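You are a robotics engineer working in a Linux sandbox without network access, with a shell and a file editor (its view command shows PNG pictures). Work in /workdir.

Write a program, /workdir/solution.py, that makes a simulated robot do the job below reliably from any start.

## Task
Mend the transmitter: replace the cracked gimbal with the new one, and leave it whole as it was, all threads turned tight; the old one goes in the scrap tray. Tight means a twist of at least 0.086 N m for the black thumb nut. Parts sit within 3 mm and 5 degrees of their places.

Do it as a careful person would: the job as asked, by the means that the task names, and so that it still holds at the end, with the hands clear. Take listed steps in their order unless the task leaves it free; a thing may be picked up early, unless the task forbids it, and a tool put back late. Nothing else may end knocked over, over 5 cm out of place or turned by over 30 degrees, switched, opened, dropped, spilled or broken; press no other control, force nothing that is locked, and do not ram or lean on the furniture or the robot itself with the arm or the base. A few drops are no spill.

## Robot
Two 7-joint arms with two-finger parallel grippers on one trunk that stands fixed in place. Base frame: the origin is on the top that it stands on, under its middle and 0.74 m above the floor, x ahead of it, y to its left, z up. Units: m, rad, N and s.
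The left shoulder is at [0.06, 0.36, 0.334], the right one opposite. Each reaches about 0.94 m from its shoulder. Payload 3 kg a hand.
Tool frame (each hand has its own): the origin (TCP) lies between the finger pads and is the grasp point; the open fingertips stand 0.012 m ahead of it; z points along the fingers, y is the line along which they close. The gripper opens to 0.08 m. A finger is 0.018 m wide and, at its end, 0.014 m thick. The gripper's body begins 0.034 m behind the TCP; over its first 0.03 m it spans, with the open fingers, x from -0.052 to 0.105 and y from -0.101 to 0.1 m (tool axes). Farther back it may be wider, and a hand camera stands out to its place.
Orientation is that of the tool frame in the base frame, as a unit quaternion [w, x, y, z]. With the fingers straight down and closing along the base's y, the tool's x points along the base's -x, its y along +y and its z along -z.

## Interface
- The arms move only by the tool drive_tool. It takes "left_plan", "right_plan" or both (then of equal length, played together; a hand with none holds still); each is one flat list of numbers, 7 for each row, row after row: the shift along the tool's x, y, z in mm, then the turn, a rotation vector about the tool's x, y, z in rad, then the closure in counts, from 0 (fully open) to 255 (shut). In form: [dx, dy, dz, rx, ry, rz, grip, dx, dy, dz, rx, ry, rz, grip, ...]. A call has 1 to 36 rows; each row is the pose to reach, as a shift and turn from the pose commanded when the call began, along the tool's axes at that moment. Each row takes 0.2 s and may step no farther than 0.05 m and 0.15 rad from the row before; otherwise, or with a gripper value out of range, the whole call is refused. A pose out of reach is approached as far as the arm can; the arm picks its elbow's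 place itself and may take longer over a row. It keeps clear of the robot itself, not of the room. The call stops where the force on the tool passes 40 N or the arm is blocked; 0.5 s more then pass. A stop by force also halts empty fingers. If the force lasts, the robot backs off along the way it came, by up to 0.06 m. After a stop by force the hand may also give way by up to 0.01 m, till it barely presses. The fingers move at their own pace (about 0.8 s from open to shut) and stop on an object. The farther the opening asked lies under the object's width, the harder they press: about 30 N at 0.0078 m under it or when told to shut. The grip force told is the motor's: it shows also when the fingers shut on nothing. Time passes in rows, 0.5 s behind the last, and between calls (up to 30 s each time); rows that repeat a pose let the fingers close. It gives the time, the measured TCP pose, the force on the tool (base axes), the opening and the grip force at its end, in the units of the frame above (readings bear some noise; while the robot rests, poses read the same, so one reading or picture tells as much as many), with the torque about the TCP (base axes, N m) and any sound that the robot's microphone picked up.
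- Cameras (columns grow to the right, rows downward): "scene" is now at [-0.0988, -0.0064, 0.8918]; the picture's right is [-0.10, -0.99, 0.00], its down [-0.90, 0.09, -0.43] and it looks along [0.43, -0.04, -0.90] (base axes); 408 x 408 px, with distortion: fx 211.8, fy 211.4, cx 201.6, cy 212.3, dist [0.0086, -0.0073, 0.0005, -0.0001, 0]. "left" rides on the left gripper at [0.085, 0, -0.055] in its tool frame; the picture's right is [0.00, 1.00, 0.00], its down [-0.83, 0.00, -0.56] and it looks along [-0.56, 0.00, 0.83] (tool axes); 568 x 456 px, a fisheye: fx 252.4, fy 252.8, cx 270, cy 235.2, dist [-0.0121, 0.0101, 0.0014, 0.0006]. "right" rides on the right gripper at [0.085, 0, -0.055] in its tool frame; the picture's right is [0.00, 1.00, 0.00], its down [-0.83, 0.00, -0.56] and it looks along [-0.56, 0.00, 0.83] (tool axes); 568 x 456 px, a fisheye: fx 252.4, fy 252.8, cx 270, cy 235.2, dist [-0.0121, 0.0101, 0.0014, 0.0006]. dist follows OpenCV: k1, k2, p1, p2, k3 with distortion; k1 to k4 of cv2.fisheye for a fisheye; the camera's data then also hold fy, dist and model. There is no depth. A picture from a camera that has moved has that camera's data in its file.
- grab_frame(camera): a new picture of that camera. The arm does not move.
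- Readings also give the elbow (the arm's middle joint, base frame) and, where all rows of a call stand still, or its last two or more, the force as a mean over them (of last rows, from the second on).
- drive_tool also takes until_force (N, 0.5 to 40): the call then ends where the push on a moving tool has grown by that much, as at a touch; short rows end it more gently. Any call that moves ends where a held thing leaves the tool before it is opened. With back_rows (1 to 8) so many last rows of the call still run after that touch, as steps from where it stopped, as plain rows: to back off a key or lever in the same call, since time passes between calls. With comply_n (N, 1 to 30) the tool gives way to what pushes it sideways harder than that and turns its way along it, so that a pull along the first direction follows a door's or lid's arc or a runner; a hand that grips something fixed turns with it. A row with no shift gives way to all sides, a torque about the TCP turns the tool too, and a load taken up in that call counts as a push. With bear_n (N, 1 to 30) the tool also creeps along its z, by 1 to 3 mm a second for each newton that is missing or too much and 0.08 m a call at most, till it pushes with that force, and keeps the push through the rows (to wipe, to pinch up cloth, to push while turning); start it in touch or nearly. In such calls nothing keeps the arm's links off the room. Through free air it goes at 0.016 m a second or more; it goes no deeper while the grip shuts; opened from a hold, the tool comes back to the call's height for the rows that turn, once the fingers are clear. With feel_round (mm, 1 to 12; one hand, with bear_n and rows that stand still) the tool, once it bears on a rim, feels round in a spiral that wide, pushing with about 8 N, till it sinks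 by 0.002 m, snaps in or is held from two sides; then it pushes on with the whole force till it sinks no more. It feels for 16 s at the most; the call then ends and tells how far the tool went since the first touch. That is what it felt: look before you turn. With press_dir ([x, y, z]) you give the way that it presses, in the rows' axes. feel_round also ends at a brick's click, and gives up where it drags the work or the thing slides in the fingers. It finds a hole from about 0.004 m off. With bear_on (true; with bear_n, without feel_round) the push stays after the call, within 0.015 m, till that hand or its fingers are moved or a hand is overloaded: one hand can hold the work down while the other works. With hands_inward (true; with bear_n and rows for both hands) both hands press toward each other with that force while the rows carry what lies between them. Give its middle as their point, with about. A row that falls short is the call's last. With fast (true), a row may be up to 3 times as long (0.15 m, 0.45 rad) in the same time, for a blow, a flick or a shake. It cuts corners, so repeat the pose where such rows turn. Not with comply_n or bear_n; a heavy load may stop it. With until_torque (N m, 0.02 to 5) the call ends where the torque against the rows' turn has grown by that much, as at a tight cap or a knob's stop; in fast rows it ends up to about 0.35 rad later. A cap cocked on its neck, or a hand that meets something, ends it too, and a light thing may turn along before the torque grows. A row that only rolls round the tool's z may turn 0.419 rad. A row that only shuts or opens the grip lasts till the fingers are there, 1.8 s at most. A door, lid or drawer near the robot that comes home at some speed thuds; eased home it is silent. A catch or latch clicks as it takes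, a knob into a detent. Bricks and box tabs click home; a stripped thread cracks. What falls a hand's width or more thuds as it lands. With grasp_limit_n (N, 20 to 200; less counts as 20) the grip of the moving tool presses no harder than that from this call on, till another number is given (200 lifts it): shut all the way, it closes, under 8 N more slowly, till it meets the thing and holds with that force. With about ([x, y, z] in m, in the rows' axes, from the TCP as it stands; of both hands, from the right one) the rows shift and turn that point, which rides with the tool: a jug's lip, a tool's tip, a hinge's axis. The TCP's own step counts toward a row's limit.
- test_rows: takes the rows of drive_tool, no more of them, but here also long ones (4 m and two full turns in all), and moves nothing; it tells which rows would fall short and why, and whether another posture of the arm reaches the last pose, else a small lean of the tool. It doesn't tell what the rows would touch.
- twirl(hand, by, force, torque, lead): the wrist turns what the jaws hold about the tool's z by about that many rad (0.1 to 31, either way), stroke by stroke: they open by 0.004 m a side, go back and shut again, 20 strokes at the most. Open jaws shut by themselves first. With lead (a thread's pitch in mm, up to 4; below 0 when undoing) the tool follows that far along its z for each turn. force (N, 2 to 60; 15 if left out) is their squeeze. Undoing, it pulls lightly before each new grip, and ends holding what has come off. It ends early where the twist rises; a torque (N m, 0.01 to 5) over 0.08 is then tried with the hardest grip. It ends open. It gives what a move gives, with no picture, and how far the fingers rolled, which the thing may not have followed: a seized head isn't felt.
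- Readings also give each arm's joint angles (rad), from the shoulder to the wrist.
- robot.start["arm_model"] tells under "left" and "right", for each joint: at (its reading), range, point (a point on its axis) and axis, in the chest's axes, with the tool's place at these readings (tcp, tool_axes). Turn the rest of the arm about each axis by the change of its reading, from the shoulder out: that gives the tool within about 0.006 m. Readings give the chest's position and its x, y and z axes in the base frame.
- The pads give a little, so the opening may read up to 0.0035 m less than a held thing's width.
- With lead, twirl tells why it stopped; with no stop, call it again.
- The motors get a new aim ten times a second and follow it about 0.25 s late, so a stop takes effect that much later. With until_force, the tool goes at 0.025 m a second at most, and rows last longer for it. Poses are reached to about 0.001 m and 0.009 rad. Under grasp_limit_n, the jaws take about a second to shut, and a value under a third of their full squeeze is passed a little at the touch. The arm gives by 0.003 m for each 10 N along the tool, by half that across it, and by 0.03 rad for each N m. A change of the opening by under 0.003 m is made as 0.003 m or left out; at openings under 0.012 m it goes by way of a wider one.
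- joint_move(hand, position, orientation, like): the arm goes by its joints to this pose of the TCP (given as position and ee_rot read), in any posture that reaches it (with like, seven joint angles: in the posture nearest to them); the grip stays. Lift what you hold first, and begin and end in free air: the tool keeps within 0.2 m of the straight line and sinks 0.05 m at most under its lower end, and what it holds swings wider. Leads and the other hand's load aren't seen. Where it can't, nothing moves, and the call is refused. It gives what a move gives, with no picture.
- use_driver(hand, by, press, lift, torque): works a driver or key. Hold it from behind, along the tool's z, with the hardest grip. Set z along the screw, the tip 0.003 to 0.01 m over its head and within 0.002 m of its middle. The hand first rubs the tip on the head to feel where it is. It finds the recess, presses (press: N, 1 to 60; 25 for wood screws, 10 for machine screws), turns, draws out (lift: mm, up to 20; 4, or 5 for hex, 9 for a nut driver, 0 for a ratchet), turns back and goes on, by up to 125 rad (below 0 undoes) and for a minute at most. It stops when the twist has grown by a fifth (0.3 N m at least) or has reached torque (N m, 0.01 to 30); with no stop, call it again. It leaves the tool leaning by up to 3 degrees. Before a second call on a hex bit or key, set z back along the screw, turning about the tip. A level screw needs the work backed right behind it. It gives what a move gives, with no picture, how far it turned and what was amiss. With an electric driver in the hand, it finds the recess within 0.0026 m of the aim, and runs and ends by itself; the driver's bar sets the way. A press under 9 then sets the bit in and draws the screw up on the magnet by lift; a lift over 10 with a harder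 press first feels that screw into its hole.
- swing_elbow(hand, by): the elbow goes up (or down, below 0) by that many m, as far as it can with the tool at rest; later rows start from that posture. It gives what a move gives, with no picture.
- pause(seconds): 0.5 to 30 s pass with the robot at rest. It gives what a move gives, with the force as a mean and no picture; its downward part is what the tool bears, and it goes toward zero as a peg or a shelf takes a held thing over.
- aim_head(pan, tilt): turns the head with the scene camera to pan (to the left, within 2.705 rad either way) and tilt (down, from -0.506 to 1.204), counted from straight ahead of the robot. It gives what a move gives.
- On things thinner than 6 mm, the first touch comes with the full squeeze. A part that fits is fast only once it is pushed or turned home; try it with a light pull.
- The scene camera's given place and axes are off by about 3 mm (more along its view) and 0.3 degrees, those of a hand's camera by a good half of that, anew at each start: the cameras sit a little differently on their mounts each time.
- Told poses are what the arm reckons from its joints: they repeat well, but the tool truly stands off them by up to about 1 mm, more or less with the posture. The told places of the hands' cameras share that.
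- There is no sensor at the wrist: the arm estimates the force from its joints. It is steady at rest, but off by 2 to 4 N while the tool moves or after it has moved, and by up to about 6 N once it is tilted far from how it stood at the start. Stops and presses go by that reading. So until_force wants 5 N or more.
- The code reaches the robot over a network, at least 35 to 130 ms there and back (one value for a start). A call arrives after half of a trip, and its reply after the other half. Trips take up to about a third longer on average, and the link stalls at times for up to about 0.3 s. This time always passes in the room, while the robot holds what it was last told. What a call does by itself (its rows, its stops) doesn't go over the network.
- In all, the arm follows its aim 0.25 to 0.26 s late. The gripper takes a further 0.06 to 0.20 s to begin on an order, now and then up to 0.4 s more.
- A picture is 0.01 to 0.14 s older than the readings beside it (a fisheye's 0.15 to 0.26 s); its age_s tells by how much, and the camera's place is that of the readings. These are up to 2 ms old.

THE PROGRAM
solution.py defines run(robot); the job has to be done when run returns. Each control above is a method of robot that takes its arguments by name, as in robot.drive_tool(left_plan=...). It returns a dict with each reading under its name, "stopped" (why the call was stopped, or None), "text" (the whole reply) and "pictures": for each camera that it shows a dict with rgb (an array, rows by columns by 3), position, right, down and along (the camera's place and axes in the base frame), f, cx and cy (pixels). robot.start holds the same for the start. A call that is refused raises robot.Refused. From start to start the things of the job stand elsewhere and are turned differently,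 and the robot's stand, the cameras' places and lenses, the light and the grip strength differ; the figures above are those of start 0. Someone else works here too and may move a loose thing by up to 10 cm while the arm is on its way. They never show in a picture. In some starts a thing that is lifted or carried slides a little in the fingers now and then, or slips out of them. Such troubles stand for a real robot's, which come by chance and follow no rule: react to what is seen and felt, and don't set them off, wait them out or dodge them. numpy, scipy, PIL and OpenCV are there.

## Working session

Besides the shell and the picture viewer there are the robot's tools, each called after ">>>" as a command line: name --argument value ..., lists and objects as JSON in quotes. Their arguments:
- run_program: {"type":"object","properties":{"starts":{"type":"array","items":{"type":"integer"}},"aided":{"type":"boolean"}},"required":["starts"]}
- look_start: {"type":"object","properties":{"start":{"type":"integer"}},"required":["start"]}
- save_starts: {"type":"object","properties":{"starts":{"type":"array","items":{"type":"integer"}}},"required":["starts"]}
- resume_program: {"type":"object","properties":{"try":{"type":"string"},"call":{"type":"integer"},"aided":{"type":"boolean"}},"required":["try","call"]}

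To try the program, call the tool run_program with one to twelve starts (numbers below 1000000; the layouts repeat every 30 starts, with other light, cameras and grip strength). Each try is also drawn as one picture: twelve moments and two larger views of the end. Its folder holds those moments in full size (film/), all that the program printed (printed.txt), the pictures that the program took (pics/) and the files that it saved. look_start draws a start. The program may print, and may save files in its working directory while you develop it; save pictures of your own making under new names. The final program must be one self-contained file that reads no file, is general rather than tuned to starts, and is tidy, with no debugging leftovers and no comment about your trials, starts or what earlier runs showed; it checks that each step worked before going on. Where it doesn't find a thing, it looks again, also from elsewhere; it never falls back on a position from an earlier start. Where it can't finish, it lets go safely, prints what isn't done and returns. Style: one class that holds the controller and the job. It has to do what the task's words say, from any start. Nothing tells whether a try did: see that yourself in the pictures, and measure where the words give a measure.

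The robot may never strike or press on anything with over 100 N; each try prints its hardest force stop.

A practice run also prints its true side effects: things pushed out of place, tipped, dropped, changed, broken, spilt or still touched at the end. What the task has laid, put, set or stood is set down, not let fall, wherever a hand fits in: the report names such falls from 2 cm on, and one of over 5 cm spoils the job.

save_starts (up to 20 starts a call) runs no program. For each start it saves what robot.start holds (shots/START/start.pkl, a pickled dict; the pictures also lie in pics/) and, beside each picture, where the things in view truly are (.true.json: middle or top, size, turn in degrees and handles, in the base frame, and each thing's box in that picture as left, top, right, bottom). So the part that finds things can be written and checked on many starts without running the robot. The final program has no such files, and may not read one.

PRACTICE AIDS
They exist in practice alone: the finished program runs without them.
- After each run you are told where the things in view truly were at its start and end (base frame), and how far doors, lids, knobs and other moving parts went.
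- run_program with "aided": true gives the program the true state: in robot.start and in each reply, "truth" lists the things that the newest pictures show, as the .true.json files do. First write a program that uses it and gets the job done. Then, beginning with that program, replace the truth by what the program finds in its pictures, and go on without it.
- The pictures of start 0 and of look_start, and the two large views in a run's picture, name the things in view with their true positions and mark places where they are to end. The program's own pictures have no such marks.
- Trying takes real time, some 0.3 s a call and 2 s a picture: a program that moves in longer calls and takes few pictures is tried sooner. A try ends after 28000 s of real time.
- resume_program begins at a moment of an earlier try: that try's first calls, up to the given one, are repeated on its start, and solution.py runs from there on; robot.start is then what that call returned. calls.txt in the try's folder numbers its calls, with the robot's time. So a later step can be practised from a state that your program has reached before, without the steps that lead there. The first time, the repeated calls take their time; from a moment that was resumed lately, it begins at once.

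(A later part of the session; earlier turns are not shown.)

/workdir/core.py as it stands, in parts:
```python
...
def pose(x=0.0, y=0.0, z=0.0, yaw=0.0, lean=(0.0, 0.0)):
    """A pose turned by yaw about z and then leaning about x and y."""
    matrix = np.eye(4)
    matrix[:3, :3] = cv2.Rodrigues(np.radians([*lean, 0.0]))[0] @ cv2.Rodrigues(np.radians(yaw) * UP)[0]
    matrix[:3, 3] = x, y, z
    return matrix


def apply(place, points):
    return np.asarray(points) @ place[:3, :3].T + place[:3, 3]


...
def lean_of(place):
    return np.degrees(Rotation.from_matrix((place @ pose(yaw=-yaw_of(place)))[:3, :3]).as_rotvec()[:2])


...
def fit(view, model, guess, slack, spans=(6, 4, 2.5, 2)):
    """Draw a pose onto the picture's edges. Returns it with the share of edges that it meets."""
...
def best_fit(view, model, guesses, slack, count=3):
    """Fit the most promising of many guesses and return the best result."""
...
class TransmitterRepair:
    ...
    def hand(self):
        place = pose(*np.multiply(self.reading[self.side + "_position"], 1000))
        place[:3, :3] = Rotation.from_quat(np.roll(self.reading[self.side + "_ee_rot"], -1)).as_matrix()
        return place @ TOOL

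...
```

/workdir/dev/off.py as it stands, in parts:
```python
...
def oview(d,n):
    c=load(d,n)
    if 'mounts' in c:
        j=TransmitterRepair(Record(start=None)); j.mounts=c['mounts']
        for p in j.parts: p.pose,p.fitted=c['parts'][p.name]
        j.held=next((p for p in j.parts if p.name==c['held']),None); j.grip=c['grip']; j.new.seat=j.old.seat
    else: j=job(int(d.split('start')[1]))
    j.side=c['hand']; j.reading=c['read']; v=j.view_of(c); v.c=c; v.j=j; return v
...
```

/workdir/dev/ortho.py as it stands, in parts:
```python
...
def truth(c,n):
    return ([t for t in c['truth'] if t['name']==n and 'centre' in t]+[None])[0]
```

```bash
cd /workdir/dev && grep -h "hold .*gimbal True q 0.\(3\|4[0-5]\)" ../runs/01[4-8]*/log.txt | sed 's/  */ /g; s/\[ /[/g' | cut -c1-170; echo; cat > t31.py <<'EOF'
import re,glob,numpy as np
R={}
for d in sorted(glob.glob('../runs/01[578]_*')):
    for l in open(d+'/log.txt'):
        m=re.search(r'hold ([a-z ]+) True q ([\d.]+) \[(.*?)\] \[(.*?)\] ERR \[(.*?)\] yaw (\S+) tilt (\d+)',l)
        if m:
            g,p,e=(np.array(m.group(k).split(),float) for k in (3,4,5))
            R.setdefault(m.group(1).split()[-1],[]).append([*e,(float(m.group(6))+45)%90-45,np.hypot(*p[4:])-float(m.group(7))])
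            if abs(e).max()>1.6 or np.hypot(*g[4:])>2: print(d[8:],re.sub(' +',' ',l)[:170].rstrip())
np.set_printoptions(precision=2,suppress=True)
for k,r in R.items(): print(k,len(r),np.mean(r,0),np.std(r,0))
EOF
python3 t31.py
```

```text
 389.8 hold cracked gimbal True q 0.44 [0.9 0. -31.4 -90.1 0.3 -1.6] [336.7 -161.2 30.4 -0.2 0.7 -0.3] ERR [0.5 0.4 0.9] yaw -0.2 tilt 1
 386.6 hold new gimbal True q 0.42 [-6. -0.4 -31.6 -90.1 -0.4 12.2] [397. 165.9 25.7 -90.4 -0.3 0.2] ERR [0.2 0.1 1.2] yaw -0.4 tilt 1
 371.8 hold new gimbal True q 0.45 [-0.2 -0.4 -32.7 -89.9 -0.4 -0.2] [227.4 175.8 42.9 0.8 -0.1 -0.4] ERR [0.2 -0.2 0.4] yaw -0.2 tilt 0
 338.0 hold new gimbal True q 0.38 [0. -0. -32.5 -90. -0. 0. ] [277.4 175.7 44.4 0.6 0.2 0. ] ERR [0.4 1.6 1.9] yaw -0.4 tilt 0
 340.3 hold new gimbal True q 0.44 [-1. 0.1 -33.2 -89.9 0.2 -0.3] [277.5 174.9 31.9 0.7 0.5 0.2] ERR [-0.4 0.7 1.4] yaw -0.3 tilt 0
 347.5 hold new gimbal True q 0.44 [-1. 0. -32.3 -89.4 -0. -1.3] [277.6 176.5 17.9 1.1 1.3 0. ] ERR [-0.4 -0.2 2.4] yaw 0.1 tilt 0
 368.6 hold new gimbal True q 0.43 [0.9 0.1 -31.7 -179.8 0.1 -3.2] [231.9 -101.3 26.2 -90.2 3. 0.1] ERR [-0. 1.1 0.7] yaw -0.2 tilt 1
 337.7 hold new gimbal True q 0.42 [0.1 -0.3 -32.1 -90.1 -0.3 -0.4] [277.8 125.5 44. 0.1 0.6 -0.3] ERR [-0.3 0.1 1.5] yaw 0.1 tilt 0
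 340.0 hold new gimbal True q 0.44 [0.2 -0.2 -32.3 -90. -0.1 -0.3] [277.5 125.2 32.1 0. -0.2 0.2] ERR [-0.3 0.3 0.6] yaw 0.0 tilt 1
 296.5 hold cracked gimbal True q 0.43 [-0.1 -0.4 -32.6 -90.2 -0.4 -1.3] [336.9 -110.6 29.4 0. 0.4 -0.3] ERR [0.8 0.2 0.9] yaw 0.0 tilt 1
 340.2 hold new gimbal True q 0.43 [2.5 0. -32. -89.8 -0.1 -2.9] [278.1 177.2 44.8 -0.1 3.1 -0.6] ERR [-0.2 1.5 0.2] yaw -0.1 tilt 1

015_start1  374.6 hold new gimbal True q 0.65 [ 2.3 -0.2 -32.3 90.4 -0.1 -3.3] [227. 74.3 31.2 0.7 -2.7 -0.2] ERR [-0.1 -0.2 0.7] yaw 0.7 tilt 0
015_start1  381.6 hold new gimbal True q 0.68 [ 2.3 -0.1 -32.5 90.6 -0. -3.2] [227.4 75.5 17.6 0.6 -0.3 -0.2] ERR [ 0.3 -0.3 1.1] yaw 0.6 tilt 2
015_start10  605.9 hold left thumb nut True q 0.97 [ 0. 0. -13.5 -0. 0. 0.1] [226.8 195.9 111.8 -0.2 0.2 -0.1] ERR [-1.2 0.8 1.8] yaw 157.8 tilt 0
015_start19  450.6 hold new gimbal True q 0.48 [ 1.4 -0.4 -31.6 179.9 -0.7 -1.9] [226.2 76.3 31.9 -0.4 0.2 0.7] ERR [-0.4 0.2 0.4] yaw -0.4 tilt 1
015_start19  457.1 hold new gimbal True q 0.59 [ 3.2 -0.6 -31.8 -179.9 -0.9 -3.7] [225.4 75.4 20.2 -0.2 -0.1 1.9] ERR [-1.6 0.4 0.7] yaw -0.2 tilt 1
015_start19  472.8 hold new gimbal True q 0.49 [ 2.8 -0.7 -31.6 180. -1.3 -3.9] [225. 77.3 16.5 1.1 0.3 1.8] ERR [-1. 0.1 -0. ] yaw 0.1 tilt 0
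015_start35  339.1 hold cracked gimbal True q 0.73 [ -0.1 0. -32.4 90.2 0. -0.5] [ 335.8 -260.6 30.3 -0. -0.3 0.2] ERR [-0.1 -0.4 1.8] yaw -0.0 tilt 0
015_start35  381.5 hold new gimbal True q 0.53 [ -5.2 -0.2 -31.8 -90. -0.3 11.9] [398.9 166. 94.1 -89.8 0.1 -0.4] ERR [ 1.6 -0.1 0.6] yaw 0.2 tilt 1
015_start35  386.6 hold new gimbal True q 0.42 [ -6. -0.4 -31.6 -90.1 -0.4 12.2] [397. 165.9 25.7 -90.4 -0.3 0.2] ERR [0.2 0.1 1.2] yaw -0.4 tilt 1
015_start35  471.8 hold gimbal clamp True q 0.70 [ 0.4 0. -16.7 0.3 0. -2.7] [276.8 -22.8 46.9 0.3 0. -2.9] ERR [-0.6 -0.8 0.9] yaw 0.3 tilt 0
015_start7  364.6 hold new gimbal True q 0.60 [ -7.4 -0.1 -32.3 -0.1 -0.3 13.1] [ 353.6 -147.7 91.4 -0.2 -0.7 1. ] ERR [ 0.2 -0.3 0.9] yaw -0.2 tilt 1
015_start7  369.4 hold new gimbal True q 0.58 [ -7.7 -0. -32. 0. -0.1 13.1] [ 354.1 -148.3 26.1 0.4 0.4 -0. ] ERR [0.1 0.5 0.6] yaw -0.6 tilt 1
015_start9  419.7 hold gimbal clamp True q 0.60 [ 1.1 0. -16.3 0.1 0. -2.6] [276.7 29.6 47. 0.2 0.1 -2.8] ERR [-0.7 -0.4 1. ] yaw 0.2 tilt 0
017_start11  353.4 hold new gimbal True q 0.65 [ 1.4 -0.1 -32.1 90.2 -0.2 -2.8] [276.6 124.8 43.5 1.2 -2.9 0.1] ERR [-0.4 -0.6 -0. ] yaw 0.2 tilt 1
017_start11  355.8 hold new gimbal True q 0.65 [ 1.5 -0.1 -32.2 90.3 -0.3 -2.8] [277. 126.6 31.8 0.8 0.1 -0.1] ERR [-0.1 -0.4 0.3] yaw 0.8 tilt 2
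017_start11  363.3 hold new gimbal True q 0.73 [ 1.2 0. -35.2 90.4 -0.1 -2. ] [276.8 124.9 17.4 0.5 0.5 -0. ] ERR [-0.2 -0.4 0.9] yaw 0.5 tilt 2
017_start12  399.6 hold gimbal clamp True q 0.63 [ 0.5 0.2 -16.8 0.3 0.8 -2.8] [278. 79.3 46.7 0.4 0.3 -3. ] ERR [0.6 0.2 0.7] yaw 0.4 tilt 0
017_start13  413.1 hold gimbal clamp True q 0.75 [ 0. -0. -20.3 -0. 0.3 0.6] [227.4 130.4 91.9 0.4 0.6 1.1] ERR [ 0.5 -0.7 2.9] yaw -0.6 tilt 0
017_start14  491.7 hold right thumb nut True q 0.89 [ 0. -0. -14. 0. 0. 0.1] [224.5 13.2 75.1 0.1 0.1 0.3] ERR [-1.5 0.2 2.1] yaw 158.1 tilt 0
017_start14  612.3 hold left thumb nut True q 0.95 [ 0. -0. -14.8 -0. 0. 0.1] [223.1 143.2 73.7 0.1 0.2 -0.3] ERR [-0.9 0.1 1.7] yaw 157.1 tilt 1
017_start16  338.0 hold new gimbal True q 0.38 [ 0. -0. -32.5 -90. -0. 0. ] [277.4 175.7 44.4 0.6 0.2 0. ] ERR [0.4 1.6 1.9] yaw -0.4 tilt 0
017_start16  347.5 hold new gimbal True q 0.44 [ -1. 0. -32.3 -89.4 -0. -1.3] [277.6 176.5 17.9 1.1 1.3 0. ] ERR [-0.4 -0.2 2.4] yaw 0.1 tilt 0
017_start36  368.6 hold new gimbal True q 0.43 [ 0.9 0.1 -31.7 -179.8 0.1 -3.2] [ 231.9 -101.3 26.2 -90.2 3. 0.1] ERR [-0. 1.1 0.7] yaw -0.2 tilt 1
018_start26  346.0 hold new gimbal True q 0.65 [ 1. -0.2 -32.2 90.4 -0.3 -2.5] [276. 123.2 44.3 0.4 -2.8 0.3] ERR [ 0.2 -1.3 0.8] yaw 0.4 tilt 1
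018_start26  348.3 hold new gimbal True q 0.63 [ 0.7 -0.1 -32.2 90.7 -0.3 -2.3] [277.9 125.7 32.2 0.2 0. -0.4] ERR [-0.3 -1.3 0.7] yaw 0.2 tilt 2
018_start33  340.2 hold new gimbal True q 0.43 [ 2.5 0. -32. -89.8 -0.1 -2.9] [278.1 177.2 44.8 -0.1 3.1 -0.6] ERR [-0.2 1.5 0.2] yaw -0.1 tilt 1
018_start33  342.6 hold new gimbal True q 0.52 [ 2. -0. -32. -89.8 -0. -2.4] [276.9 176.1 32.4 0.3 -0.6 0.2] ERR [0. 1.5 0.9] yaw 0.3 tilt 4
018_start33  349.8 hold new gimbal True q 0.49 [ 3.5 -0.2 -32.4 -89.7 -0.2 -2.8] [277.5 179. 17.2 0.3 1. -0.1] ERR [-0.6 2.5 0.7] yaw 0.3 tilt 2
018_start4  259.8 hold gimbal clamp True q 0.89 [ -0.3 -0. -24.2 0.1 -0.3 -2.9] [399.4 146.2 35.9 0.1 -0.1 -2.9] ERR [ 0.1 0.2 -0.1] yaw 0.1 tilt 3
018_start4  262.2 hold gimbal clamp True q 0.93 [ -0.3 -0.1 -24.2 0. -0.2 -2.7] [399.9 146.6 26.3 -0.1 0.1 -0.1] ERR [-0.1 -0.4 0.3] yaw -0.1 tilt 0
018_start4  401.9 hold gimbal clamp True q 0.63 [ 0.5 0. -17. 0.2 -0.1 -2.4] [278.2 28.9 47. 1. 0.2 -2.7] ERR [0.8 0.9 1. ] yaw -0.0 tilt 0
nut 247 [  0.02  -0.09   0.5  -22.34   0.02] [0.58 0.42 0.47 4.6  0.41]
shell 148 [ 0.09 -0.06  0.23 -0.05  0.19] [0.39 0.4  0.39 0.24 0.24]
clamp 145 [ 0.27 -0.05  0.27  0.05  0.25] [0.48 0.45 0.42 0.34 0.63]
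gimbal 157 [ 0.02  0.19  0.82  0.04 -0.01] [0.48 0.58 0.42 0.32 0.78]
```

```bash
cd /workdir/dev && cat > t32.py <<'EOF'
from off import *
import re,glob
R=[]
for d in sorted(glob.glob('../runs/01[4578]_*')):
    pic=0; fresh=False
    for l in open(d+'/log.txt'):
        m=re.search(r'PIC (\d+)',l)
        if m: pic=int(m.group(1))
        if '> take' in l: fresh=True
        m=re.search(r'hold ([a-z ]+ (gimbal|clamp)) True .* tilt (\d+)',l)
        if m and fresh:
            fresh=False; v=oview(d.split('/')[-1],pic); j=v.j; hand=j.hand(); hold=inv(j.grip); model=j.held.kind.model
            slack=(2,2,2,1,1,1)
            guesses=[hand @ pose(x, 0, z, lean=(0, pitch)) @ hold for x, z, pitch in product(range(-6, 7, 2), range(-8, 5, 2), range(-15, 16, 3))]
            a=fit(v,model,hand@hold,slack); b=best_fit(v,model,guesses,slack,2); t=truth(v.c,m.group(1)); c=np.array(t['centre'])*1000; h=31.5 if m.group(2)=='gimbal' else 7
            R.append([m.group(2)=='gimbal',a[1],b[1],*(norm(apply(x[0],(0,0,h))[:2]-c[:2]) for x in (a,b)),*(abs(norm(lean_of(x[0]))-t['tilt']) for x in (a,b))])
R=np.array(R,float); np.set_printoptions(precision=2)
for g in (1,0):
    r=R[R[:,0]==g]; k=r[:,2]>r[:,1]; print(len(r)); print(r[k][np.argsort((r[:,2]-r[:,1])[k])][-22:,1:])
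EOF
python3 t32.py
```

```text
71
[[0.7  0.7  0.52 0.56 0.25 0.24]
 [0.53 0.53 1.6  1.64 0.67 0.54]
 [0.7  0.7  0.66 0.56 0.54 0.41]
 [0.58 0.59 0.95 0.52 0.39 0.54]
 [0.65 0.65 0.67 1.31 0.23 1.82]
 [0.64 0.65 0.33 0.71 0.35 1.89]
 [0.42 0.43 0.36 1.51 0.2  2.15]
 [0.69 0.69 0.09 0.16 0.44 0.21]
 [0.66 0.67 0.38 0.18 0.52 0.32]
 [0.64 0.66 1.12 1.14 0.49 0.47]
 [0.7  0.72 0.36 0.47 0.14 0.3 ]
 [0.58 0.6  0.38 0.36 0.3  0.2 ]
 [0.62 0.64 0.26 0.59 0.95 0.37]
 [0.65 0.69 0.21 0.21 0.14 0.73]
 [0.49 0.69 0.33 0.64 1.54 1.18]
 [0.06 0.72 2.07 0.5  1.27 1.71]]
65
[[0.74 0.74 0.34 0.35 0.43 0.45]
 [0.76 0.76 0.96 0.83 0.7  1.15]
 [0.82 0.82 0.77 0.74 0.25 0.27]
 [0.79 0.79 0.32 0.26 0.2  0.26]
 [0.75 0.76 0.56 0.49 0.52 0.59]
 [0.81 0.82 0.71 0.77 0.72 0.19]
 [0.71 0.72 0.74 0.67 0.56 0.56]
 [0.81 0.83 0.64 0.79 0.34 0.46]
 [0.78 0.79 0.32 0.27 0.19 0.6 ]
 [0.77 0.79 1.35 1.42 0.33 0.44]
 [0.75 0.8  0.47 0.77 0.67 0.38]
 [0.73 0.78 0.59 0.67 0.54 0.06]
 [0.28 0.78 3.25 0.58 1.35 0.59]
 [0.25 0.75 0.75 0.9  0.39 0.16]
 [0.15 0.74 0.85 1.64 0.44 0.49]
 [0.17 0.77 0.82 0.37 0.3  0.41]
 [0.15 0.89 0.09 0.21 2.71 0.1 ]]
```

```bash
cd /workdir && wc -l core.py && sed -n 1,330p core.py
```

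```text
899 core.py
"""Replace the cracked gimbal of a transmitter and put the old one in the scrap tray.

Lengths are in mm and angles in degrees. A pose is a 4x4 matrix in the base frame.
A part's origin is the middle of its foot, with x toward the antenna when it is fitted.
A hand's origin is its TCP; unturned, its fingers point down, close along y, and its
camera is on the -x side. Parts are found by fitting their edges to the hand cameras.
"""
from itertools import product
from types import SimpleNamespace as Record

import cv2
import numpy as np
from numpy.linalg import inv, norm
from scipy.ndimage import maximum_filter1d
from scipy.spatial.transform import Rotation

# ------------------------------------------------------------------------ geometry

UP = np.array([0.0, 0.0, 1.0])


def pose(x=0.0, y=0.0, z=0.0, yaw=0.0, lean=(0.0, 0.0)):
    """A pose turned by yaw about z and then leaning about x and y."""
    matrix = np.eye(4)
    matrix[:3, :3] = cv2.Rodrigues(np.radians([*lean, 0.0]))[0] @ cv2.Rodrigues(np.radians(yaw) * UP)[0]
    matrix[:3, 3] = x, y, z
    return matrix


def apply(place, points):
    return np.asarray(points) @ place[:3, :3].T + place[:3, 3]


def wrap(angle, period=360):
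    return (angle + period / 2) % period - period / 2


def yaw_of(place):
    return np.degrees(np.arctan2(place[1, 0] - place[0, 1], place[0, 0] + place[1, 1]))


def lean_of(place):
    return np.degrees(Rotation.from_matrix((place @ pose(yaw=-yaw_of(place)))[:3, :3]).as_rotvec()[:2])


def upright(place, z=None):
    """The pose without its lean, at another height if one is given."""
    return pose(*place[:2, 3], place[2, 3] if z is None else z, yaw_of(place))


def apart(a, b):
    return norm(a[:2, 3] - b[:2, 3])


def room_round(place, blocks, points):
    """How far the points keep outside blocks that stand to both sides of a pose and rise without end."""
    x, y, z = apply(inv(place), points).T
    back, front, inner, outer, foot = np.transpose(blocks)[:, :, None]
    outside = [np.maximum(back - x, x - front), np.maximum(inner - abs(y), abs(y) - outer), foot - z]
    return np.min(norm(np.maximum(outside, 0), axis=0) + np.minimum(np.max(outside, axis=0), 0))


# --------------------------------------------------------------------- edge models
# A model has one row for each edge point: its place, the edge's direction (with the
# inside on its left), the colour that is stronger inside, and the height of the wall
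# under it. Where that wall faces the camera, the edge is seen at the wall's foot.

LIGHT = np.full(3, 1 / 3)
DARK = -LIGHT
RED = np.array([1.0, -0.9, -0.1])
GREEN = np.array([-1.2, 1.6, -0.4])
BLUE = np.array([-1.0, 0.0, 1.0])
YELLOW = np.array([0.5, 0.5, -0.8])
PURPLE = np.array([0.3, -1.0, 0.7])
ANY = np.zeros(3)
HIDDEN = -1


def edges(points, along, colour, wall):
    along = along / norm(along, axis=-1, keepdims=True)
    return np.hstack([np.ones((len(points), 1)) * column for column in (points, along, colour, wall)])


def line(a, b, colour, wall=0, step=3.0):
    along = np.subtract(b, a)
    shares = np.linspace(0, 1, 2 + max(1, int(norm(along) / step)))[1:-1, None]
    return edges(a + shares * along, along, colour, wall)


def polygon(corners, z, colour, wall=0, step=3.0):
    sides = zip(corners, np.roll(corners, -1, axis=0))
    return np.vstack([line([*a, z], [*b, z], colour, wall, step) for a, b in sides])


def box(x, y, z, half, colour, wall=0, step=3.0, rounding=0):
    rim = polygon([x, y] + np.array([[1, -1], [1, 1], [-1, 1], [-1, -1]]) * half, z, colour, wall, step)
    return rim[(abs(rim[:, :2] - [x, y]) < np.subtract(half, rounding)).any(axis=1)]


def disc(x, y, z, radius, colour, wall=0, count=32):
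    angles = np.linspace(0, 2 * np.pi, count, endpoint=False)
    out = np.column_stack([np.cos(angles), np.sin(angles), np.zeros(count)])
    return edges([x, y, z] + radius * out, np.cross(UP, out), colour, wall)


def pad(side):
    """The dark pad of a fully open finger."""
    corners = [(x, side * y, z) for x, y, z in ((7, 49.15, 5.1), (-9, 49.15, 5.1), (-9, 49.15, -8.8), (-9, 41, -8.8))]
    corners = corners[::side]
    return np.vstack([line(a, b, DARK, step=1.5) for a, b in zip(corners, corners[1:])])


# marks: patches of colour that give a part away, as (place, colour, radius round it).
# period: the turn after which it looks the same. slack: how far a fit may shift (x, y, z)
# and turn it. match: the share of its edges that has to be seen. half: half its footprint.
# grasp, width, opening: where it is held, how wide it is there, and the jaws' gap beside it.
SHELL = Record(
    model=np.vstack([box(0, 0, 18, (63, 86), LIGHT, 18, step=6, rounding=18), box(-20, 0, 31.3, (16, 11), DARK),
                     box(0, 0, 31, (40, 15), ANY, step=14), *(disc(8, y, 18, 23, DARK) for y in (46, -46)),
                     *(box(-23, y, 18.3, (2, 9), DARK, step=2) for y in (46, -46))]),
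    marks=[((-20, 0, 31), DARK, 23)], period=360, slack=(5, 5, 4, 5, 5, 5), match=0.6, half=(63, 86),
    grasp=(-8, 0, 32.5), yaws=(0, 180), width=29.5, opening=39)
CLAMP = Record(
    model=np.vstack([box(0, 0, 2, (28, 75), ANY, step=6, rounding=7), box(0, 0, 13.8, (14.9, 5.9), BLUE, 11, step=2),
                     *(disc(0, y, 2, 23, ANY) for y in (46, -46))]),
    marks=[((0, 0, 10), BLUE, 23)], period=180, slack=(5, 5, 4, 5, 5, 5), match=0.55, half=(28, 75),
    grasp=(0, 0, 17.5), yaws=(0, 180), width=11.3, opening=17.5)
GIMBAL = Record(
    model=np.vstack([disc(0, 0, 36.6, 17.75, DARK), disc(0, 0, 34.5, 22, LIGHT, 4.5), disc(0, 0, 62.5, 4, RED, 12, 16),
                     polygon([(25, -25), (25, 25), (-15, 25), (-25, 15), (-25, -25)], 30, DARK, 30, step=5),
                     polygon([(-14.6, 24.6), (-24.6, 14.6), (-18.6, 14.6), (-14.6, 18.6)], 30, YELLOW, step=1.5)]),
    marks=[((0, 0, 57), RED, 14), ((-18.5, 18.5, 30), YELLOW, 9)], period=360, slack=(5, 5, 4, 5, 5, 5), match=0.5,
    half=(25, 25), grasp=(0, 0, 32.5), yaws=(0, 90, -90, 180), width=49.3, opening=59)
NUT = Record(
    model=np.vstack([disc(0, 0, 12, 8.4, ANY, 10), disc(0, 0, 12, 2.7, DARK, count=12)]),
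    marks=[((0, 0, 7), DARK, 16)], period=0, slack=(5, 5, 0.1, 0.1, 0.1, 0.1), match=0.65, half=(9, 9),
    grasp=(0, 0, 14.7), yaws=range(0, 360, 45), width=15.9, opening=26)
TRAY = Record(
    model=box(0, 0, 28, (50, 50), RED, 20, step=4, rounding=10),
    marks=[((0, 0, 14), RED, 85)], period=90, slack=(8, 8, 0.3, 0.2, 0.2, 8), match=0.55, half=(50, 50))
CASE = Record(
    model=np.vstack([box(0, 0, 24, (62.9, 85.9), DARK, HIDDEN, step=4, rounding=18),
                     box(86, 0, 15, (5, 32.4), DARK), box(-40, 0, 19, (17.5, 32.7), PURPLE, step=4),
                     *(box(x, 0, 12, (2.3, 4.8), LIGHT, step=2) for x in (-12.3, 47.8)),
                     *(polygon([(-17.5, y + 8.5), (-17.5, y), (-9, y + 8.5)], 14, YELLOW, step=2) for y in (63, -29)),
                     *(disc(-44, y, 46.2, 2.6, LIGHT, 7, 12) for y in (66, -66))]),
    marks=[((-39, 0, 18), PURPLE, 44)], period=360, slack=(4, 4, 0.5, 0.2, 0.2, 3), match=0.4, half=(63, 86))
PADS = np.vstack([pad(1), pad(-1)])
LABEL = [(-9, y, 36.6) for y in (-8, 0, 8)]

# -------------------------------------------------------------------------- vision


def project(view, points):
    """Pixels of base-frame points in a fisheye picture."""
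    seen = (points - view.eye[:3, 3]) @ view.eye[:3, :3]
    radius = np.hypot(seen[..., 0], seen[..., 1]) + 1e-9
    angle = np.arctan2(radius, seen[..., 2])
    bent = angle * np.polyval([*view.dist[::-1], 1], angle ** 2)
    return view.centre + view.focal * seen[..., :2] * (bent / radius)[..., None]


def sample(image, pixels):
    flat = pixels.reshape(len(pixels), -1, 2).astype(np.float32)
    return cv2.remap(image, flat, None, cv2.INTER_LINEAR).reshape(pixels.shape[:-1] + image.shape[2:])


def cover(view, points):
    """Note that the body spanned by these points hides what lies behind it."""
    cv2.fillConvexPoly(view.clear, cv2.convexHull(project(view, points).astype(np.int32)), 0)


def plan_view(view, middle, z, half, cell):
    """A level grid of points, their colours and whether they are in sight."""
    axes = [centre + np.arange(-reach, reach + 1, cell) for centre, reach in zip(middle, half)]
    points = np.stack(np.broadcast_arrays(axes[0][:, None], axes[1], z), axis=-1)
    pixels = project(view, points)
    return points, sample(view.rgb, pixels), sample(view.clear, pixels) > 0.9


def outline(view, model, places):
    """For each pose: the model's edge points, their pixels, the way outward there, and which are in sight."""
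    turns, shifts = places[:, :3, :3], places[:, None, :3, 3]
    eyes = (view.eye[:3, 3] - shifts) @ turns
    facing = (np.cross(model[:, 3:6], UP) * (eyes - model[:, :3])).sum(axis=-1) > 0
    points = (model[:, :3] - (facing * model[:, 9])[..., None] * UP) @ turns.swapaxes(1, 2) + shifts
    pixels = project(view, points)
    along = project(view, points + 0.2 * model[:, 3:6] @ turns.swapaxes(1, 2)) - pixels
    outward = along[..., ::-1] * [-1, 1] / (norm(along, axis=-1, keepdims=True) + 1e-9)
    return points, pixels, outward, (sample(view.clear, pixels) > 0.9) & ~(facing & (model[:, 9] == HIDDEN))


def contrast(view, model, pixels, across):
    """How strongly each edge's colour falls off from the inner side to the outer."""
    fall = sample(view.rgb, pixels - across) - sample(view.rgb, pixels + across)
    return np.where(model[:, 6:9].any(axis=1), (fall * model[:, 6:9]).sum(axis=-1), 0.6 * norm(fall, axis=-1))


def fit(view, model, guess, slack, spans=(6, 4, 2.5, 2)):
    """Draw a pose onto the picture's edges. Returns it with the share of edges that it meets."""
    place, total, index = guess.copy(), np.zeros(6), np.arange(len(model))
    stiffness = 1 / np.concatenate([slack[:3], np.radians(slack[3:])]) ** 2
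    for span in spans:
        points, pixels, outward, seen = (item[0] for item in outline(view, model, place[None]))
        steps = np.arange(-span - 0.5, span + 0.6, 0.5)
        tracks = pixels + steps[:, None, None] * outward
        fall = contrast(view, model, tracks, outward) * (sample(view.clear, tracks) > 0.5)
        peaks = fall[1:-1] * (fall[1:-1] >= fall[:-2]) * (fall[1:-1] >= fall[2:])
        best = np.argmax(peaks * np.exp(-0.5 * (steps[1:-1, None] / span) ** 2), axis=0)
        before, peak, after = (fall[best + k, index] for k in range(3))
        offsets = steps[best + 1] + 0.25 * np.clip((after - before) / (2 * peak - before - after + 1e-6), -1, 1)
        trust = seen * np.clip((peaks[best, index] - 4) / 10, 0, 1)
        shifts = np.stack([((project(view, points + 0.1 * axis) - pixels) * outward).sum(axis=1) / 0.1
                           for axis in np.eye(3)], axis=1)
        jacobian = np.hstack([shifts, np.cross(points - place[:3, 3], shifts)])
        change = np.zeros(6)
        for scale in (span, span / 2, span / 4, span / 4):
            weighted = jacobian.T * trust / (1 + ((offsets - jacobian @ change) / scale) ** 2) ** 2
            change = np.linalg.solve(weighted @ jacobian + np.diag(stiffness), weighted @ offsets - stiffness * total)
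        total += change
        place[:3, :3] = cv2.Rodrigues(change[3:])[0] @ place[:3, :3]
        place[:3, 3] += change[:3]
    met = trust * (abs(offsets - jacobian @ change) < 1)
    return place, met.sum() / max(seen.sum(), 0.6 * len(model))


def best_fit(view, model, guesses, slack, count=3):
    """Fit the most promising of many guesses and return the best result."""
    guesses, sparse = np.array(guesses), model[::1 + len(model) // 80]
    _, pixels, outward, seen = outline(view, sparse, guesses)
    scores = (np.clip(contrast(view, sparse, pixels, 2 * outward), -10, 40) * seen).sum(axis=1)
    fits = [fit(view, model, guess, slack) for guess in guesses[np.argsort(-scores)[:count]]]
    return max(fits, key=lambda result: result[1])


def patches(view, colour, radius, middle, half, z, count):
    """Level places where a patch of a colour stands out from all that is round it."""
    cell = max(2.5, radius / 7)
    points, rgb, clear = plan_view(view, middle, z, np.add(half, radius), cell)
    shade = cv2.GaussianBlur((rgb @ colour).astype(np.float32), (0, 0), radius / cell / 7)
    size = round(radius / cell)
    ring = cv2.circle(np.zeros((2 * size + 1,) * 2, np.uint8), (size, size), size, 1)
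    score = cv2.GaussianBlur(np.maximum(shade - cv2.dilate(shade, ring), 0) * clear, (0, 0), size / 3)
    tops = (score == cv2.dilate(score, np.ones((size, size)))) & (score > 1)
    tops &= (abs(points[..., :2] - middle) < half).all(axis=-1)
    return points[tops][np.argsort(-score[tops])[:count]]


def detect(view, kind, middle, half, levels):
    """All poses at which the picture shows a kind of part, the best first."""
    leans = [(0, 0)] + [size * np.array([np.cos(way), np.sin(way)]) for size in (10, 20) if kind is GIMBAL
                        for way in np.linspace(0, 2 * np.pi, size // 2 + 1, endpoint=False)]
    yaws = np.arange(-kind.period / 2, kind.period / 2 + 1, 8)
    turns = np.array([pose(lean=lean) for lean in leans])[:, None] @ np.array([pose(yaw=yaw) for yaw in yaws])
    turns, eye, found = turns.reshape(-1, 4, 4), view.eye[:3, 3], []
    for mark, colour, radius in kind.marks:
        for patch in patches(view, colour, radius, middle, half, levels[0] + mark[2], 4 if kind.period else 16):
            for level in levels:
                guesses, along = turns.copy(), (level + mark[2] - eye[2]) / (patch[2] - eye[2])
                guesses[:, :3, 3] = eye + along * (patch - eye) - turns[:, :3, :3] @ mark
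                place, match = best_fit(view, kind.model, guesses, kind.slack, 2)
                if match > kind.match / 2:
                    found.append(fit(view, kind.model, place, kind.slack))
    return [place for place, match in sorted(found, key=lambda result: -result[1]) if match > kind.match]


def is_cracked(view, place):
    """Whether the gimbal at this pose wears the red label."""
    points = np.array([apply(place @ pose(x), LABEL) for x in np.linspace(-3, 3, 5)])
    rgb = sample(view.rgb, project(view, points)).mean(axis=0)
    return bool((rgb @ RED > 0.25 * rgb[:, 0]).all())


# ------------------------------------------------------------------- robot and job

TOOL = np.diag([-1.0, 1.0, -1.0, 1.0])
MOUNT = pose(-85, 0, 55.4, yaw=90, lean=(0, 145.8))
SHOULDERS = {"left": pose(60, 360), "right": pose(60, -360)}
SIGNS = {"left": 1, "right": -1}
REACH = (300, 770)
OPEN = 80
HOVER, SAFE_HEIGHT, SURVEY_HEIGHT, FREE_HEIGHT = 16, 125, 280, 340
PITCH = 0.8
THREAD_TURN = 2160
TIGHT = 0.19


def raised(hand):
    """The hand's pose above all that is on the board."""
    return pose(z=max(0, SAFE_HEIGHT - hand[2, 3])) @ hand


class TransmitterRepair:
    """Works one arm at a time and checks every step with that arm's camera."""

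    def __init__(self, robot):
        self.robot = robot
        self.reading = robot.start
        self.side = "right"
        self.opening = OPEN
        self.mounts = {}
        self.overviews = []
        self.held = None
        self.grip = None
        self.parts = []
        self.case = self.add_part("lower shell", CASE)
        self.shell = self.add_part("face shell", SHELL, pose(z=24), (25, 197))
        self.clamp = self.add_part("gimbal clamp", CLAMP, pose(8, 0, 36), (132, 100))
        self.nuts = [self.add_part("right thumb nut", NUT, pose(-44, -66, 42), (128, -145)),
                     self.add_part("left thumb nut", NUT, pose(-44, 66, 42), (128, -90))]
        self.old = self.add_part("cracked gimbal", GIMBAL, pose(8, 46, 6), (130, 0))
        self.good = self.add_part("good gimbal", GIMBAL, pose(8, -46, 6))
        self.new = self.add_part("new gimbal", GIMBAL, None, (130, 0))
        self.tray = self.add_part("scrap tray", TRAY)

    def add_part(self, name, kind, seat=None, spot=None):
        """Seat and spot are where, from the lower shell, it is fitted and best set aside."""
        self.parts.append(Record(name=name, kind=kind, seat=seat, spot=spot, fitted=seat is not None, pose=None))
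        return self.parts[-1]

    # Moving

    def call(self, control, **arguments):
        self.reading = getattr(self.robot, control)(**arguments)
        return self.reading["stopped"] or ""

    def hand(self):
        place = pose(*np.multiply(self.reading[self.side + "_position"], 1000))
        place[:3, :3] = Rotation.from_quat(np.roll(self.reading[self.side + "_ee_rot"], -1)).as_matrix()
        return place @ TOOL
```

```bash
cd /workdir && sed -n 330,640p core.py
```

```text
        return place @ TOOL

    def gap(self):
        return 1000 * self.reading[self.side + "_finger_gap"]

    def easy_yaw(self, place):
        """The hand's yaw at this place with the wrist in the middle of its range."""
        x, y = place[:2, 3] - SHOULDERS[self.side][:2, 3]
        return np.degrees(np.arctan2(y, x)) - 55 * SIGNS[self.side]

    def wrist_turn(self, place):
        """How far the wrist is turned from there. About half a turn counts toward the side it is on now."""
        bias = 0.15 * SIGNS[self.side] * (np.degrees(self.reading[self.side + "_joint angles"][6]) + 40)
        return bias + wrap(yaw_of(place) - self.easy_yaw(place) - bias)

    def route(self, targets, step, turn=7.5):
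        """Poses on straight lines from the hand through the targets, turning the way the wrist can."""
        stops = [np.array([*place[:3, 3], self.easy_yaw(place) + self.wrist_turn(place), *lean_of(place)])
                 for place in (self.hand(), *targets)]
        poses = []
        for a, b in zip(stops, stops[1:]):
            count = 1 + int(max(norm((b - a)[:3]) / step, (abs(b - a)[3] + norm((b - a)[4:])) / turn))
            poses += [pose(*values[:4], values[4:]) for values in np.linspace(a, b, count + 1)[1:]]
        return poses

    def plan(self, poses, openings=None):
        back, rows = inv(self.hand() @ TOOL), []
        for place, opening in zip(poses, openings or [self.opening] * len(poses)):
            step = back @ place @ TOOL
            rows += [*step[:3, 3], *Rotation.from_matrix(step[:3, :3]).as_rotvec(), 255 * (1 - opening / OPEN)]
        return {self.side + "_plan": [float(value) for value in rows]}

    def can_reach(self, *targets):
        if any(abs(self.wrist_turn(place)) > 150 for place in targets):
            return False
        return "fall short" not in self.robot.test_rows(**self.plan(self.route(targets, 200, 60)))["text"]

    def move(self, *targets, step=45, settle=0, **options):
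        """Go through the targets. Returns whether the hand got there without being stopped."""
        poses = self.route(targets, step) + [targets[-1]] * settle
        for first in range(0, len(poses), 36):
            if self.call("drive_tool", **self.plan(poses[first:first + 36]), **options):
                return False
            if norm(self.hand()[:3, 3] - poses[first:first + 36][-1][:3, 3]) > 7:
                return False
        return True

    def ease(self, target, force=10, step=4.5):
        """Go slowly and stop at a touch. The force is only an estimate, so a touch has to be felt twice."""
        for _ in range(4):
            before = self.hand()
            if self.move(target, step=step, until_force=force):
                return True
            if norm((self.hand() - before)[:3, 3]) < 1.5:
                break
        return False

    def travel(self, target):
        """Take the empty hand to a high pose. Where it has no room to turn at once, it turns farther on."""
        if self.hand()[2, 3] < SAFE_HEIGHT - 10 and not self.move(raised(self.hand()), step=25):
            return False
        return self.move(target, settle=1) or self.move(
            pose(*self.board_middle(), SURVEY_HEIGHT, yaw_of(self.hand())),
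            pose(*self.board_middle(), SURVEY_HEIGHT, yaw_of(target)), target, settle=1)

    def set_jaws(self, opening):
        self.opening = opening
        self.call("drive_tool", **self.plan([self.hand()]), grasp_limit_n=200)

    def swing(self, target, shoulder):
        """Go by the joints to a high pose, with the elbow up and the shoulder turned inward this far."""
        if self.hand()[2, 3] < SURVEY_HEIGHT - 10 and not self.move(upright(self.hand(), SURVEY_HEIGHT)):
            return
        x, y = target[:2, 3] - SHOULDERS[self.side][:2, 3]
        heading, yaw = -SIGNS[self.side] * np.array([np.arctan2(y, x), np.radians(yaw_of(target))])
        like = [np.radians(shoulder), -0.3, heading - np.radians(shoulder), 2.4, 0, 1.0, heading - yaw]
        quaternion = np.roll(Rotation.from_matrix((target @ TOOL)[:3, :3]).as_quat(), 1)
        try:
            self.call("joint_move", hand=self.side, position=(target[:3, 3] / 1000).tolist(),
                      orientation=quaternion.tolist(), like=[float(angle) for angle in like])
        except self.robot.Refused:
            self.move(target)

    def rest(self):
        """Raise the working arm and turn it aside, out of the other arm's way."""
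        hand, aside = self.hand(), pose(430, 540 * SIGNS[self.side], FREE_HEIGHT + 30)
        if hand[2, 3] < FREE_HEIGHT - 10:
            self.move(upright(hand, FREE_HEIGHT))
        self.opening = OPEN
        self.move(pose(400, 300 * SIGNS[self.side], FREE_HEIGHT), aside)
        self.swing(aside, 35)

    def use_arm(self, side):
        if side != self.side:
            self.rest()
            self.side = side
            self.swing(pose(400, 250 * SIGNS[side], FREE_HEIGHT + 30), 25)
            self.survey(self.case)

    @staticmethod
    def strain(side, *places):
        """How far the worst of these places lies outside the arm's easy reach."""
        radii = [apart(place, SHOULDERS[side]) for place in places]
        return max(0, REACH[0] - min(radii), max(radii) - REACH[1])

    # Seeing

    def view_of(self, picture):
        hand, half_gap = self.hand(), self.gap() / 2
        view = Record(rgb=cv2.GaussianBlur(picture["rgb"].astype(np.float32), (0, 0), 0.7),
                      eye=hand @ self.mounts.get(self.side, MOUNT), dist=np.array(picture["dist"]),
                      focal=np.array([picture["f"], picture["fy"]]), centre=np.array([picture["cx"], picture["cy"]]),
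                      clear=np.zeros(picture["rgb"].shape[:2], np.float32))
        cv2.circle(view.clear, tuple(int(value) for value in view.centre), 275, 1, -1)
        if self.side not in self.mounts and half_gap > OPEN / 2 - 0.3:
            seen, match = fit(view, PADS, hand, (5, 5, 5, 0.1, 0.1, 0.1), spans=(14, 10, 6, 3, 2))
            if match > 0.75:
                self.mounts[self.side] = inv(seen) @ view.eye
                view.eye = hand @ self.mounts[self.side]
        finger = list(product((-10, 10), ((-0.5, -9.5), (15, -9.5), (-0.5, 6), (27, 24), (27, 40), (5, 40))))
        for side in (1, -1):
            cover(view, apply(hand, [(x, side * (half_gap + y), z) for x, (y, z) in finger]))
        for y in range(-200, 200, 20):
            cover(view, apply(hand, list(product([-9], (y, y + 20), (32, 150)))))
        return view

    def look(self):
        """A picture with the arm at rest. The first one places the camera on the hand by the finger pads."""
        self.call("pause", seconds=0.5)
        return self.view_of(self.robot.grab_frame(camera=self.side)["pictures"][self.side])

    def seat_of(self, part):
        return self.case.pose @ part.seat

    def board_middle(self):
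        return np.array([290.0, 60.0]) if self.case.pose is None else apply(self.case.pose, (45, 0, 0))[:2]

    def floor_under(self, place):
        """The height of the face shell, the tray, the board or the table at this place."""
        for floor, half in ((self.shell.pose @ pose(z=18), SHELL.half), (self.tray.pose @ pose(z=4), TRAY.half),
                            (self.case.pose @ pose(45), (125, 300))):
            if (abs((inv(floor) @ place)[:2, 3]) < half).all():
                return floor[2, 3]
        return self.case.pose[2, 3] - 10

    def could_be(self, view, part, place):
        """Whether something that looks like this part is not one of its twins, and a nut rests on something."""
        if part.kind is NUT and abs(place[2, 3] - self.floor_under(place)) > 3:
            return False
        twins = [other for other in self.parts if other.kind is part.kind and other is not part]
        if any(other.pose is not None and apart(other.pose, place) < 1.3 * part.kind.half[0] for other in twins):
            return False
        return part.kind is not GIMBAL or is_cracked(view, place) == (part is self.old)

    def track(self, view, part):
        """Refine a part's pose if it is still about where it was."""
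        if part.pose is None:
            return False
        kind = part.kind
        nearby = [pose(x, y) @ part.pose for x, y in product(np.linspace(-4.5, 4.5, 7), repeat=2)]
        place, match = max(fit(view, kind.model, part.pose, kind.slack),
                           best_fit(view, kind.model, nearby, kind.slack, 1), key=lambda result: result[1])
        if match > kind.match:
            self.note(part, place)
        return match > kind.match

    def locate(self, view, part):
        """Find a part where it was or anywhere else in the picture."""
        if part is self.case and self.shell.fitted:
            part = self.shell
        if self.track(view, part):
            return True
        board = 10 if self.case.pose is None else self.case.pose[2, 3]
        levels = board + np.array([0] if part is self.case or part is self.tray else [0, -10, 4, 19, 42])
        half = (230, 420) if self.case.pose is None else (175, 360)
        for place in detect(view, part.kind, self.board_middle() - (35, 0), half, levels):
            if self.could_be(view, part, place):
                self.note(part, place)
                return True
        return False

    def note(self, part, place):
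        """Record a pose. The lower shell's pose, which a fitted face shell also tells, places all fitted parts."""
        part.pose = place
        if part is self.case or (part is self.shell and part.fitted):
            self.case.pose = upright(place if part is self.case else place @ inv(part.seat))
            for other in self.parts:
                if other.fitted and other is not part:
                    other.pose = self.seat_of(other)

    def survey(self, *wanted):
        """Look over the board, from one standpoint after another until the wanted parts are found."""
        missing = list(wanted)
        for offset in ((0, 0), (20, -130), (20, 130), (80, 0), (-40, -60), (60, -250), (100, 250)):
            standpoint = pose(*self.board_middle() + offset, SURVEY_HEIGHT)
            self.opening = OPEN
            self.travel(standpoint)
            if abs(self.reading[self.side + "_joint angles"][2]) > 1.1:
                self.swing(standpoint, 50)
            view = self.look()
            if offset == (0, 0):
                self.overviews.append(view)
            missing = [part for part in missing if not self.locate(view, part)]
            if not missing:
                return
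        raise RuntimeError(f"the {missing[0].name} is not to be seen")

    def check_hold(self):
        """Measure how the held part sits in the fingers. Returns the picture, or None if the part is gone."""
        part = self.held
        view, hand, hold = self.look(), self.hand(), inv(self.grip)
        if abs(self.gap() - part.kind.width) > 3:
            part.pose = upright(hand @ hold, self.floor_under(hand))
            return None
        if part.kind is NUT:
            slides, slack = product([0], range(-8, 5), [0]), (0.15, 0.15, 4, 0.5, 0.5, 0.1)
        else:
            slides, slack = product(range(-6, 7, 2), range(-8, 5, 2), range(-15, 16, 3)), (2, 2, 2, 1, 1, 1)
        guesses = [hand @ pose(x, 0, z, lean=(0, pitch)) @ hold for x, z, pitch in slides]
        place, match = max(fit(view, part.kind.model, hand @ hold, slack),
                           best_fit(view, part.kind.model, guesses, slack, 2), key=lambda result: result[1])
        part.pose = place if match > 0.4 else hand @ hold
        self.grip = inv(part.pose) @ hand
        points = part.kind.model[:, :3]
        cover(view, apply(part.pose, np.vstack([points, points * [1, 1, 0]])))
        return view

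    # Choosing grips and places

    def obstacles(self, part):
        """Points on top of all things but this part, the leaflet behind the board included."""
        leaflet = [(175 + 0.4 * z, y, z) for y, z in product(range(-300, 301, 15), range(0, 130, 15))]
        return np.vstack([apply(other.pose, other.kind.model[:, :3]) for other in self.parts if other is not part]
                         + [apply(self.case.pose, leaflet)])

    def clearance(self, hand, part):
        """The room round the fingers, the body and the camera of a hand that holds this part."""
        shut, wide = part.kind.width / 2, part.kind.opening / 2
        blocks = [(-9, 9, shut, wide + 14, -12), (-11, 11, shut, wide + 27, 10),
                  (-40, 52, -101, 101, 34), (-105, 0, -45, 45, 34)]
        return room_round(hand, blocks, self.obstacles(part))

    def choose_grip(self, part, goal):
        """A hand pose on the part that the arm reaches, both there and, if one is given, at the goal."""
        kind, options = part.kind, []
        for yaw, pitch in product(kind.yaws, (0, 12, -12, 24, -24) if goal is None else [0]):
            grip = pose(*kind.grasp, yaw) @ pose(lean=(0, pitch))
            hands = [part.pose @ grip] + ([] if goal is None or kind is NUT else [goal @ grip])
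            room = min(self.clearance(hand, part) for hand in hands)
            cost = 60 * max(0, 4 - room) + 5 * abs(pitch) + sum(abs(yaw_of(hand)) for hand in hands + hands[1:]) / 8
            if room > -3:
                options.append((cost, yaw, grip, hands))
        for _, yaw, grip, hands in sorted(options, key=lambda option: option[0]):
            if self.can_reach(*(place for hand in hands for place in (raised(hand), hand, raised(hand)))):
                if kind is NUT:
                    part.pose, grip = part.pose @ pose(yaw=yaw), pose(yaw=-yaw) @ grip
                return grip
        return None

    def bare_board(self, part, cell):
        """A grid of points, and at which of them the green board has been seen and no other part is now."""
        bare = False
        for view in self.overviews:
            points, rgb, clear = plan_view(view, self.board_middle(), self.case.pose[2, 3], (160, 340), cell)
            green = clear & (rgb[..., 1] > 1.08 * np.maximum(rgb[..., 0], rgb[..., 2]))
            bare |= green & (rgb[..., 1] > 0.7 * np.median(rgb[green, 1]))
        for other in self.parts:
            if other is not part:
                local = apply(inv(upright(other.pose)), points)[..., :2]
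                fingers = other.kind.opening / 2 + 14 if other.spot else 0
                bare &= (abs(local) > other.kind.half).any(axis=-1) & (norm(local, axis=-1) > fingers)
        return points, bare

    def free_spot(self, part, grip, sides, tried=()):
        """A pose on the bare board, near the part's own spot, at which these arms can set it down and take it."""
        cell, wish = 2, apply(self.case.pose, (*part.spot, 0))
        points, bare = self.bare_board(part, cell)
        for yaw, (margin, room) in product((0, 90, -90, 180), ((8, 5), (2, 3))):
            footprint = np.ones([2 * int(np.ceil((half + margin) / cell)) + 1 for half in part.kind.half])
            spots = points[cv2.erode(bare.astype(np.uint8), np.rot90(footprint, yaw // 90), borderValue=0) > 0]
            refused = list(tried)
            for spot in spots[np.argsort(norm(spots - wish, axis=1))]:
                place = pose(*spot, yaw)
                hand = place @ grip
                if (any(self.strain(side, hand) for side in sides) or any(apart(place, other) < 25 for other in refused)
                        or any(apart(hand, shoulder) < 225 for shoulder in SHOULDERS.values())
                        or self.clearance(hand, part) < room):
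                    continue
                if self.can_reach(raised(hand), hand):
                    return place
                refused.append(place)
                if len(refused) > 12:
                    break
        raise RuntimeError(f"there is no room on the board for the {part.name}")

    # Handling

    def take(self, part, grip):
        """Grip a part and lift it, looking at it on the way down. Returns whether it is in the hand."""
        self.opening = part.kind.opening
        if not (self.travel(raised(part.pose @ grip)) and self.track(self.look(), part)
                and self.ease(pose(z=28) @ part.pose @ grip) and self.track(self.look(), part)):
            return self.let_go()
        target = (upright(part.pose) if norm(lean_of(part.pose)) < 2.5 else part.pose) @ grip
        if not (self.ease(target @ pose(z=15)) and self.ease(target)):
            return self.let_go()
        self.move(target)
        self.set_jaws(0)
        return self.lift(part, grip)

    def lift(self, part, grip):
```

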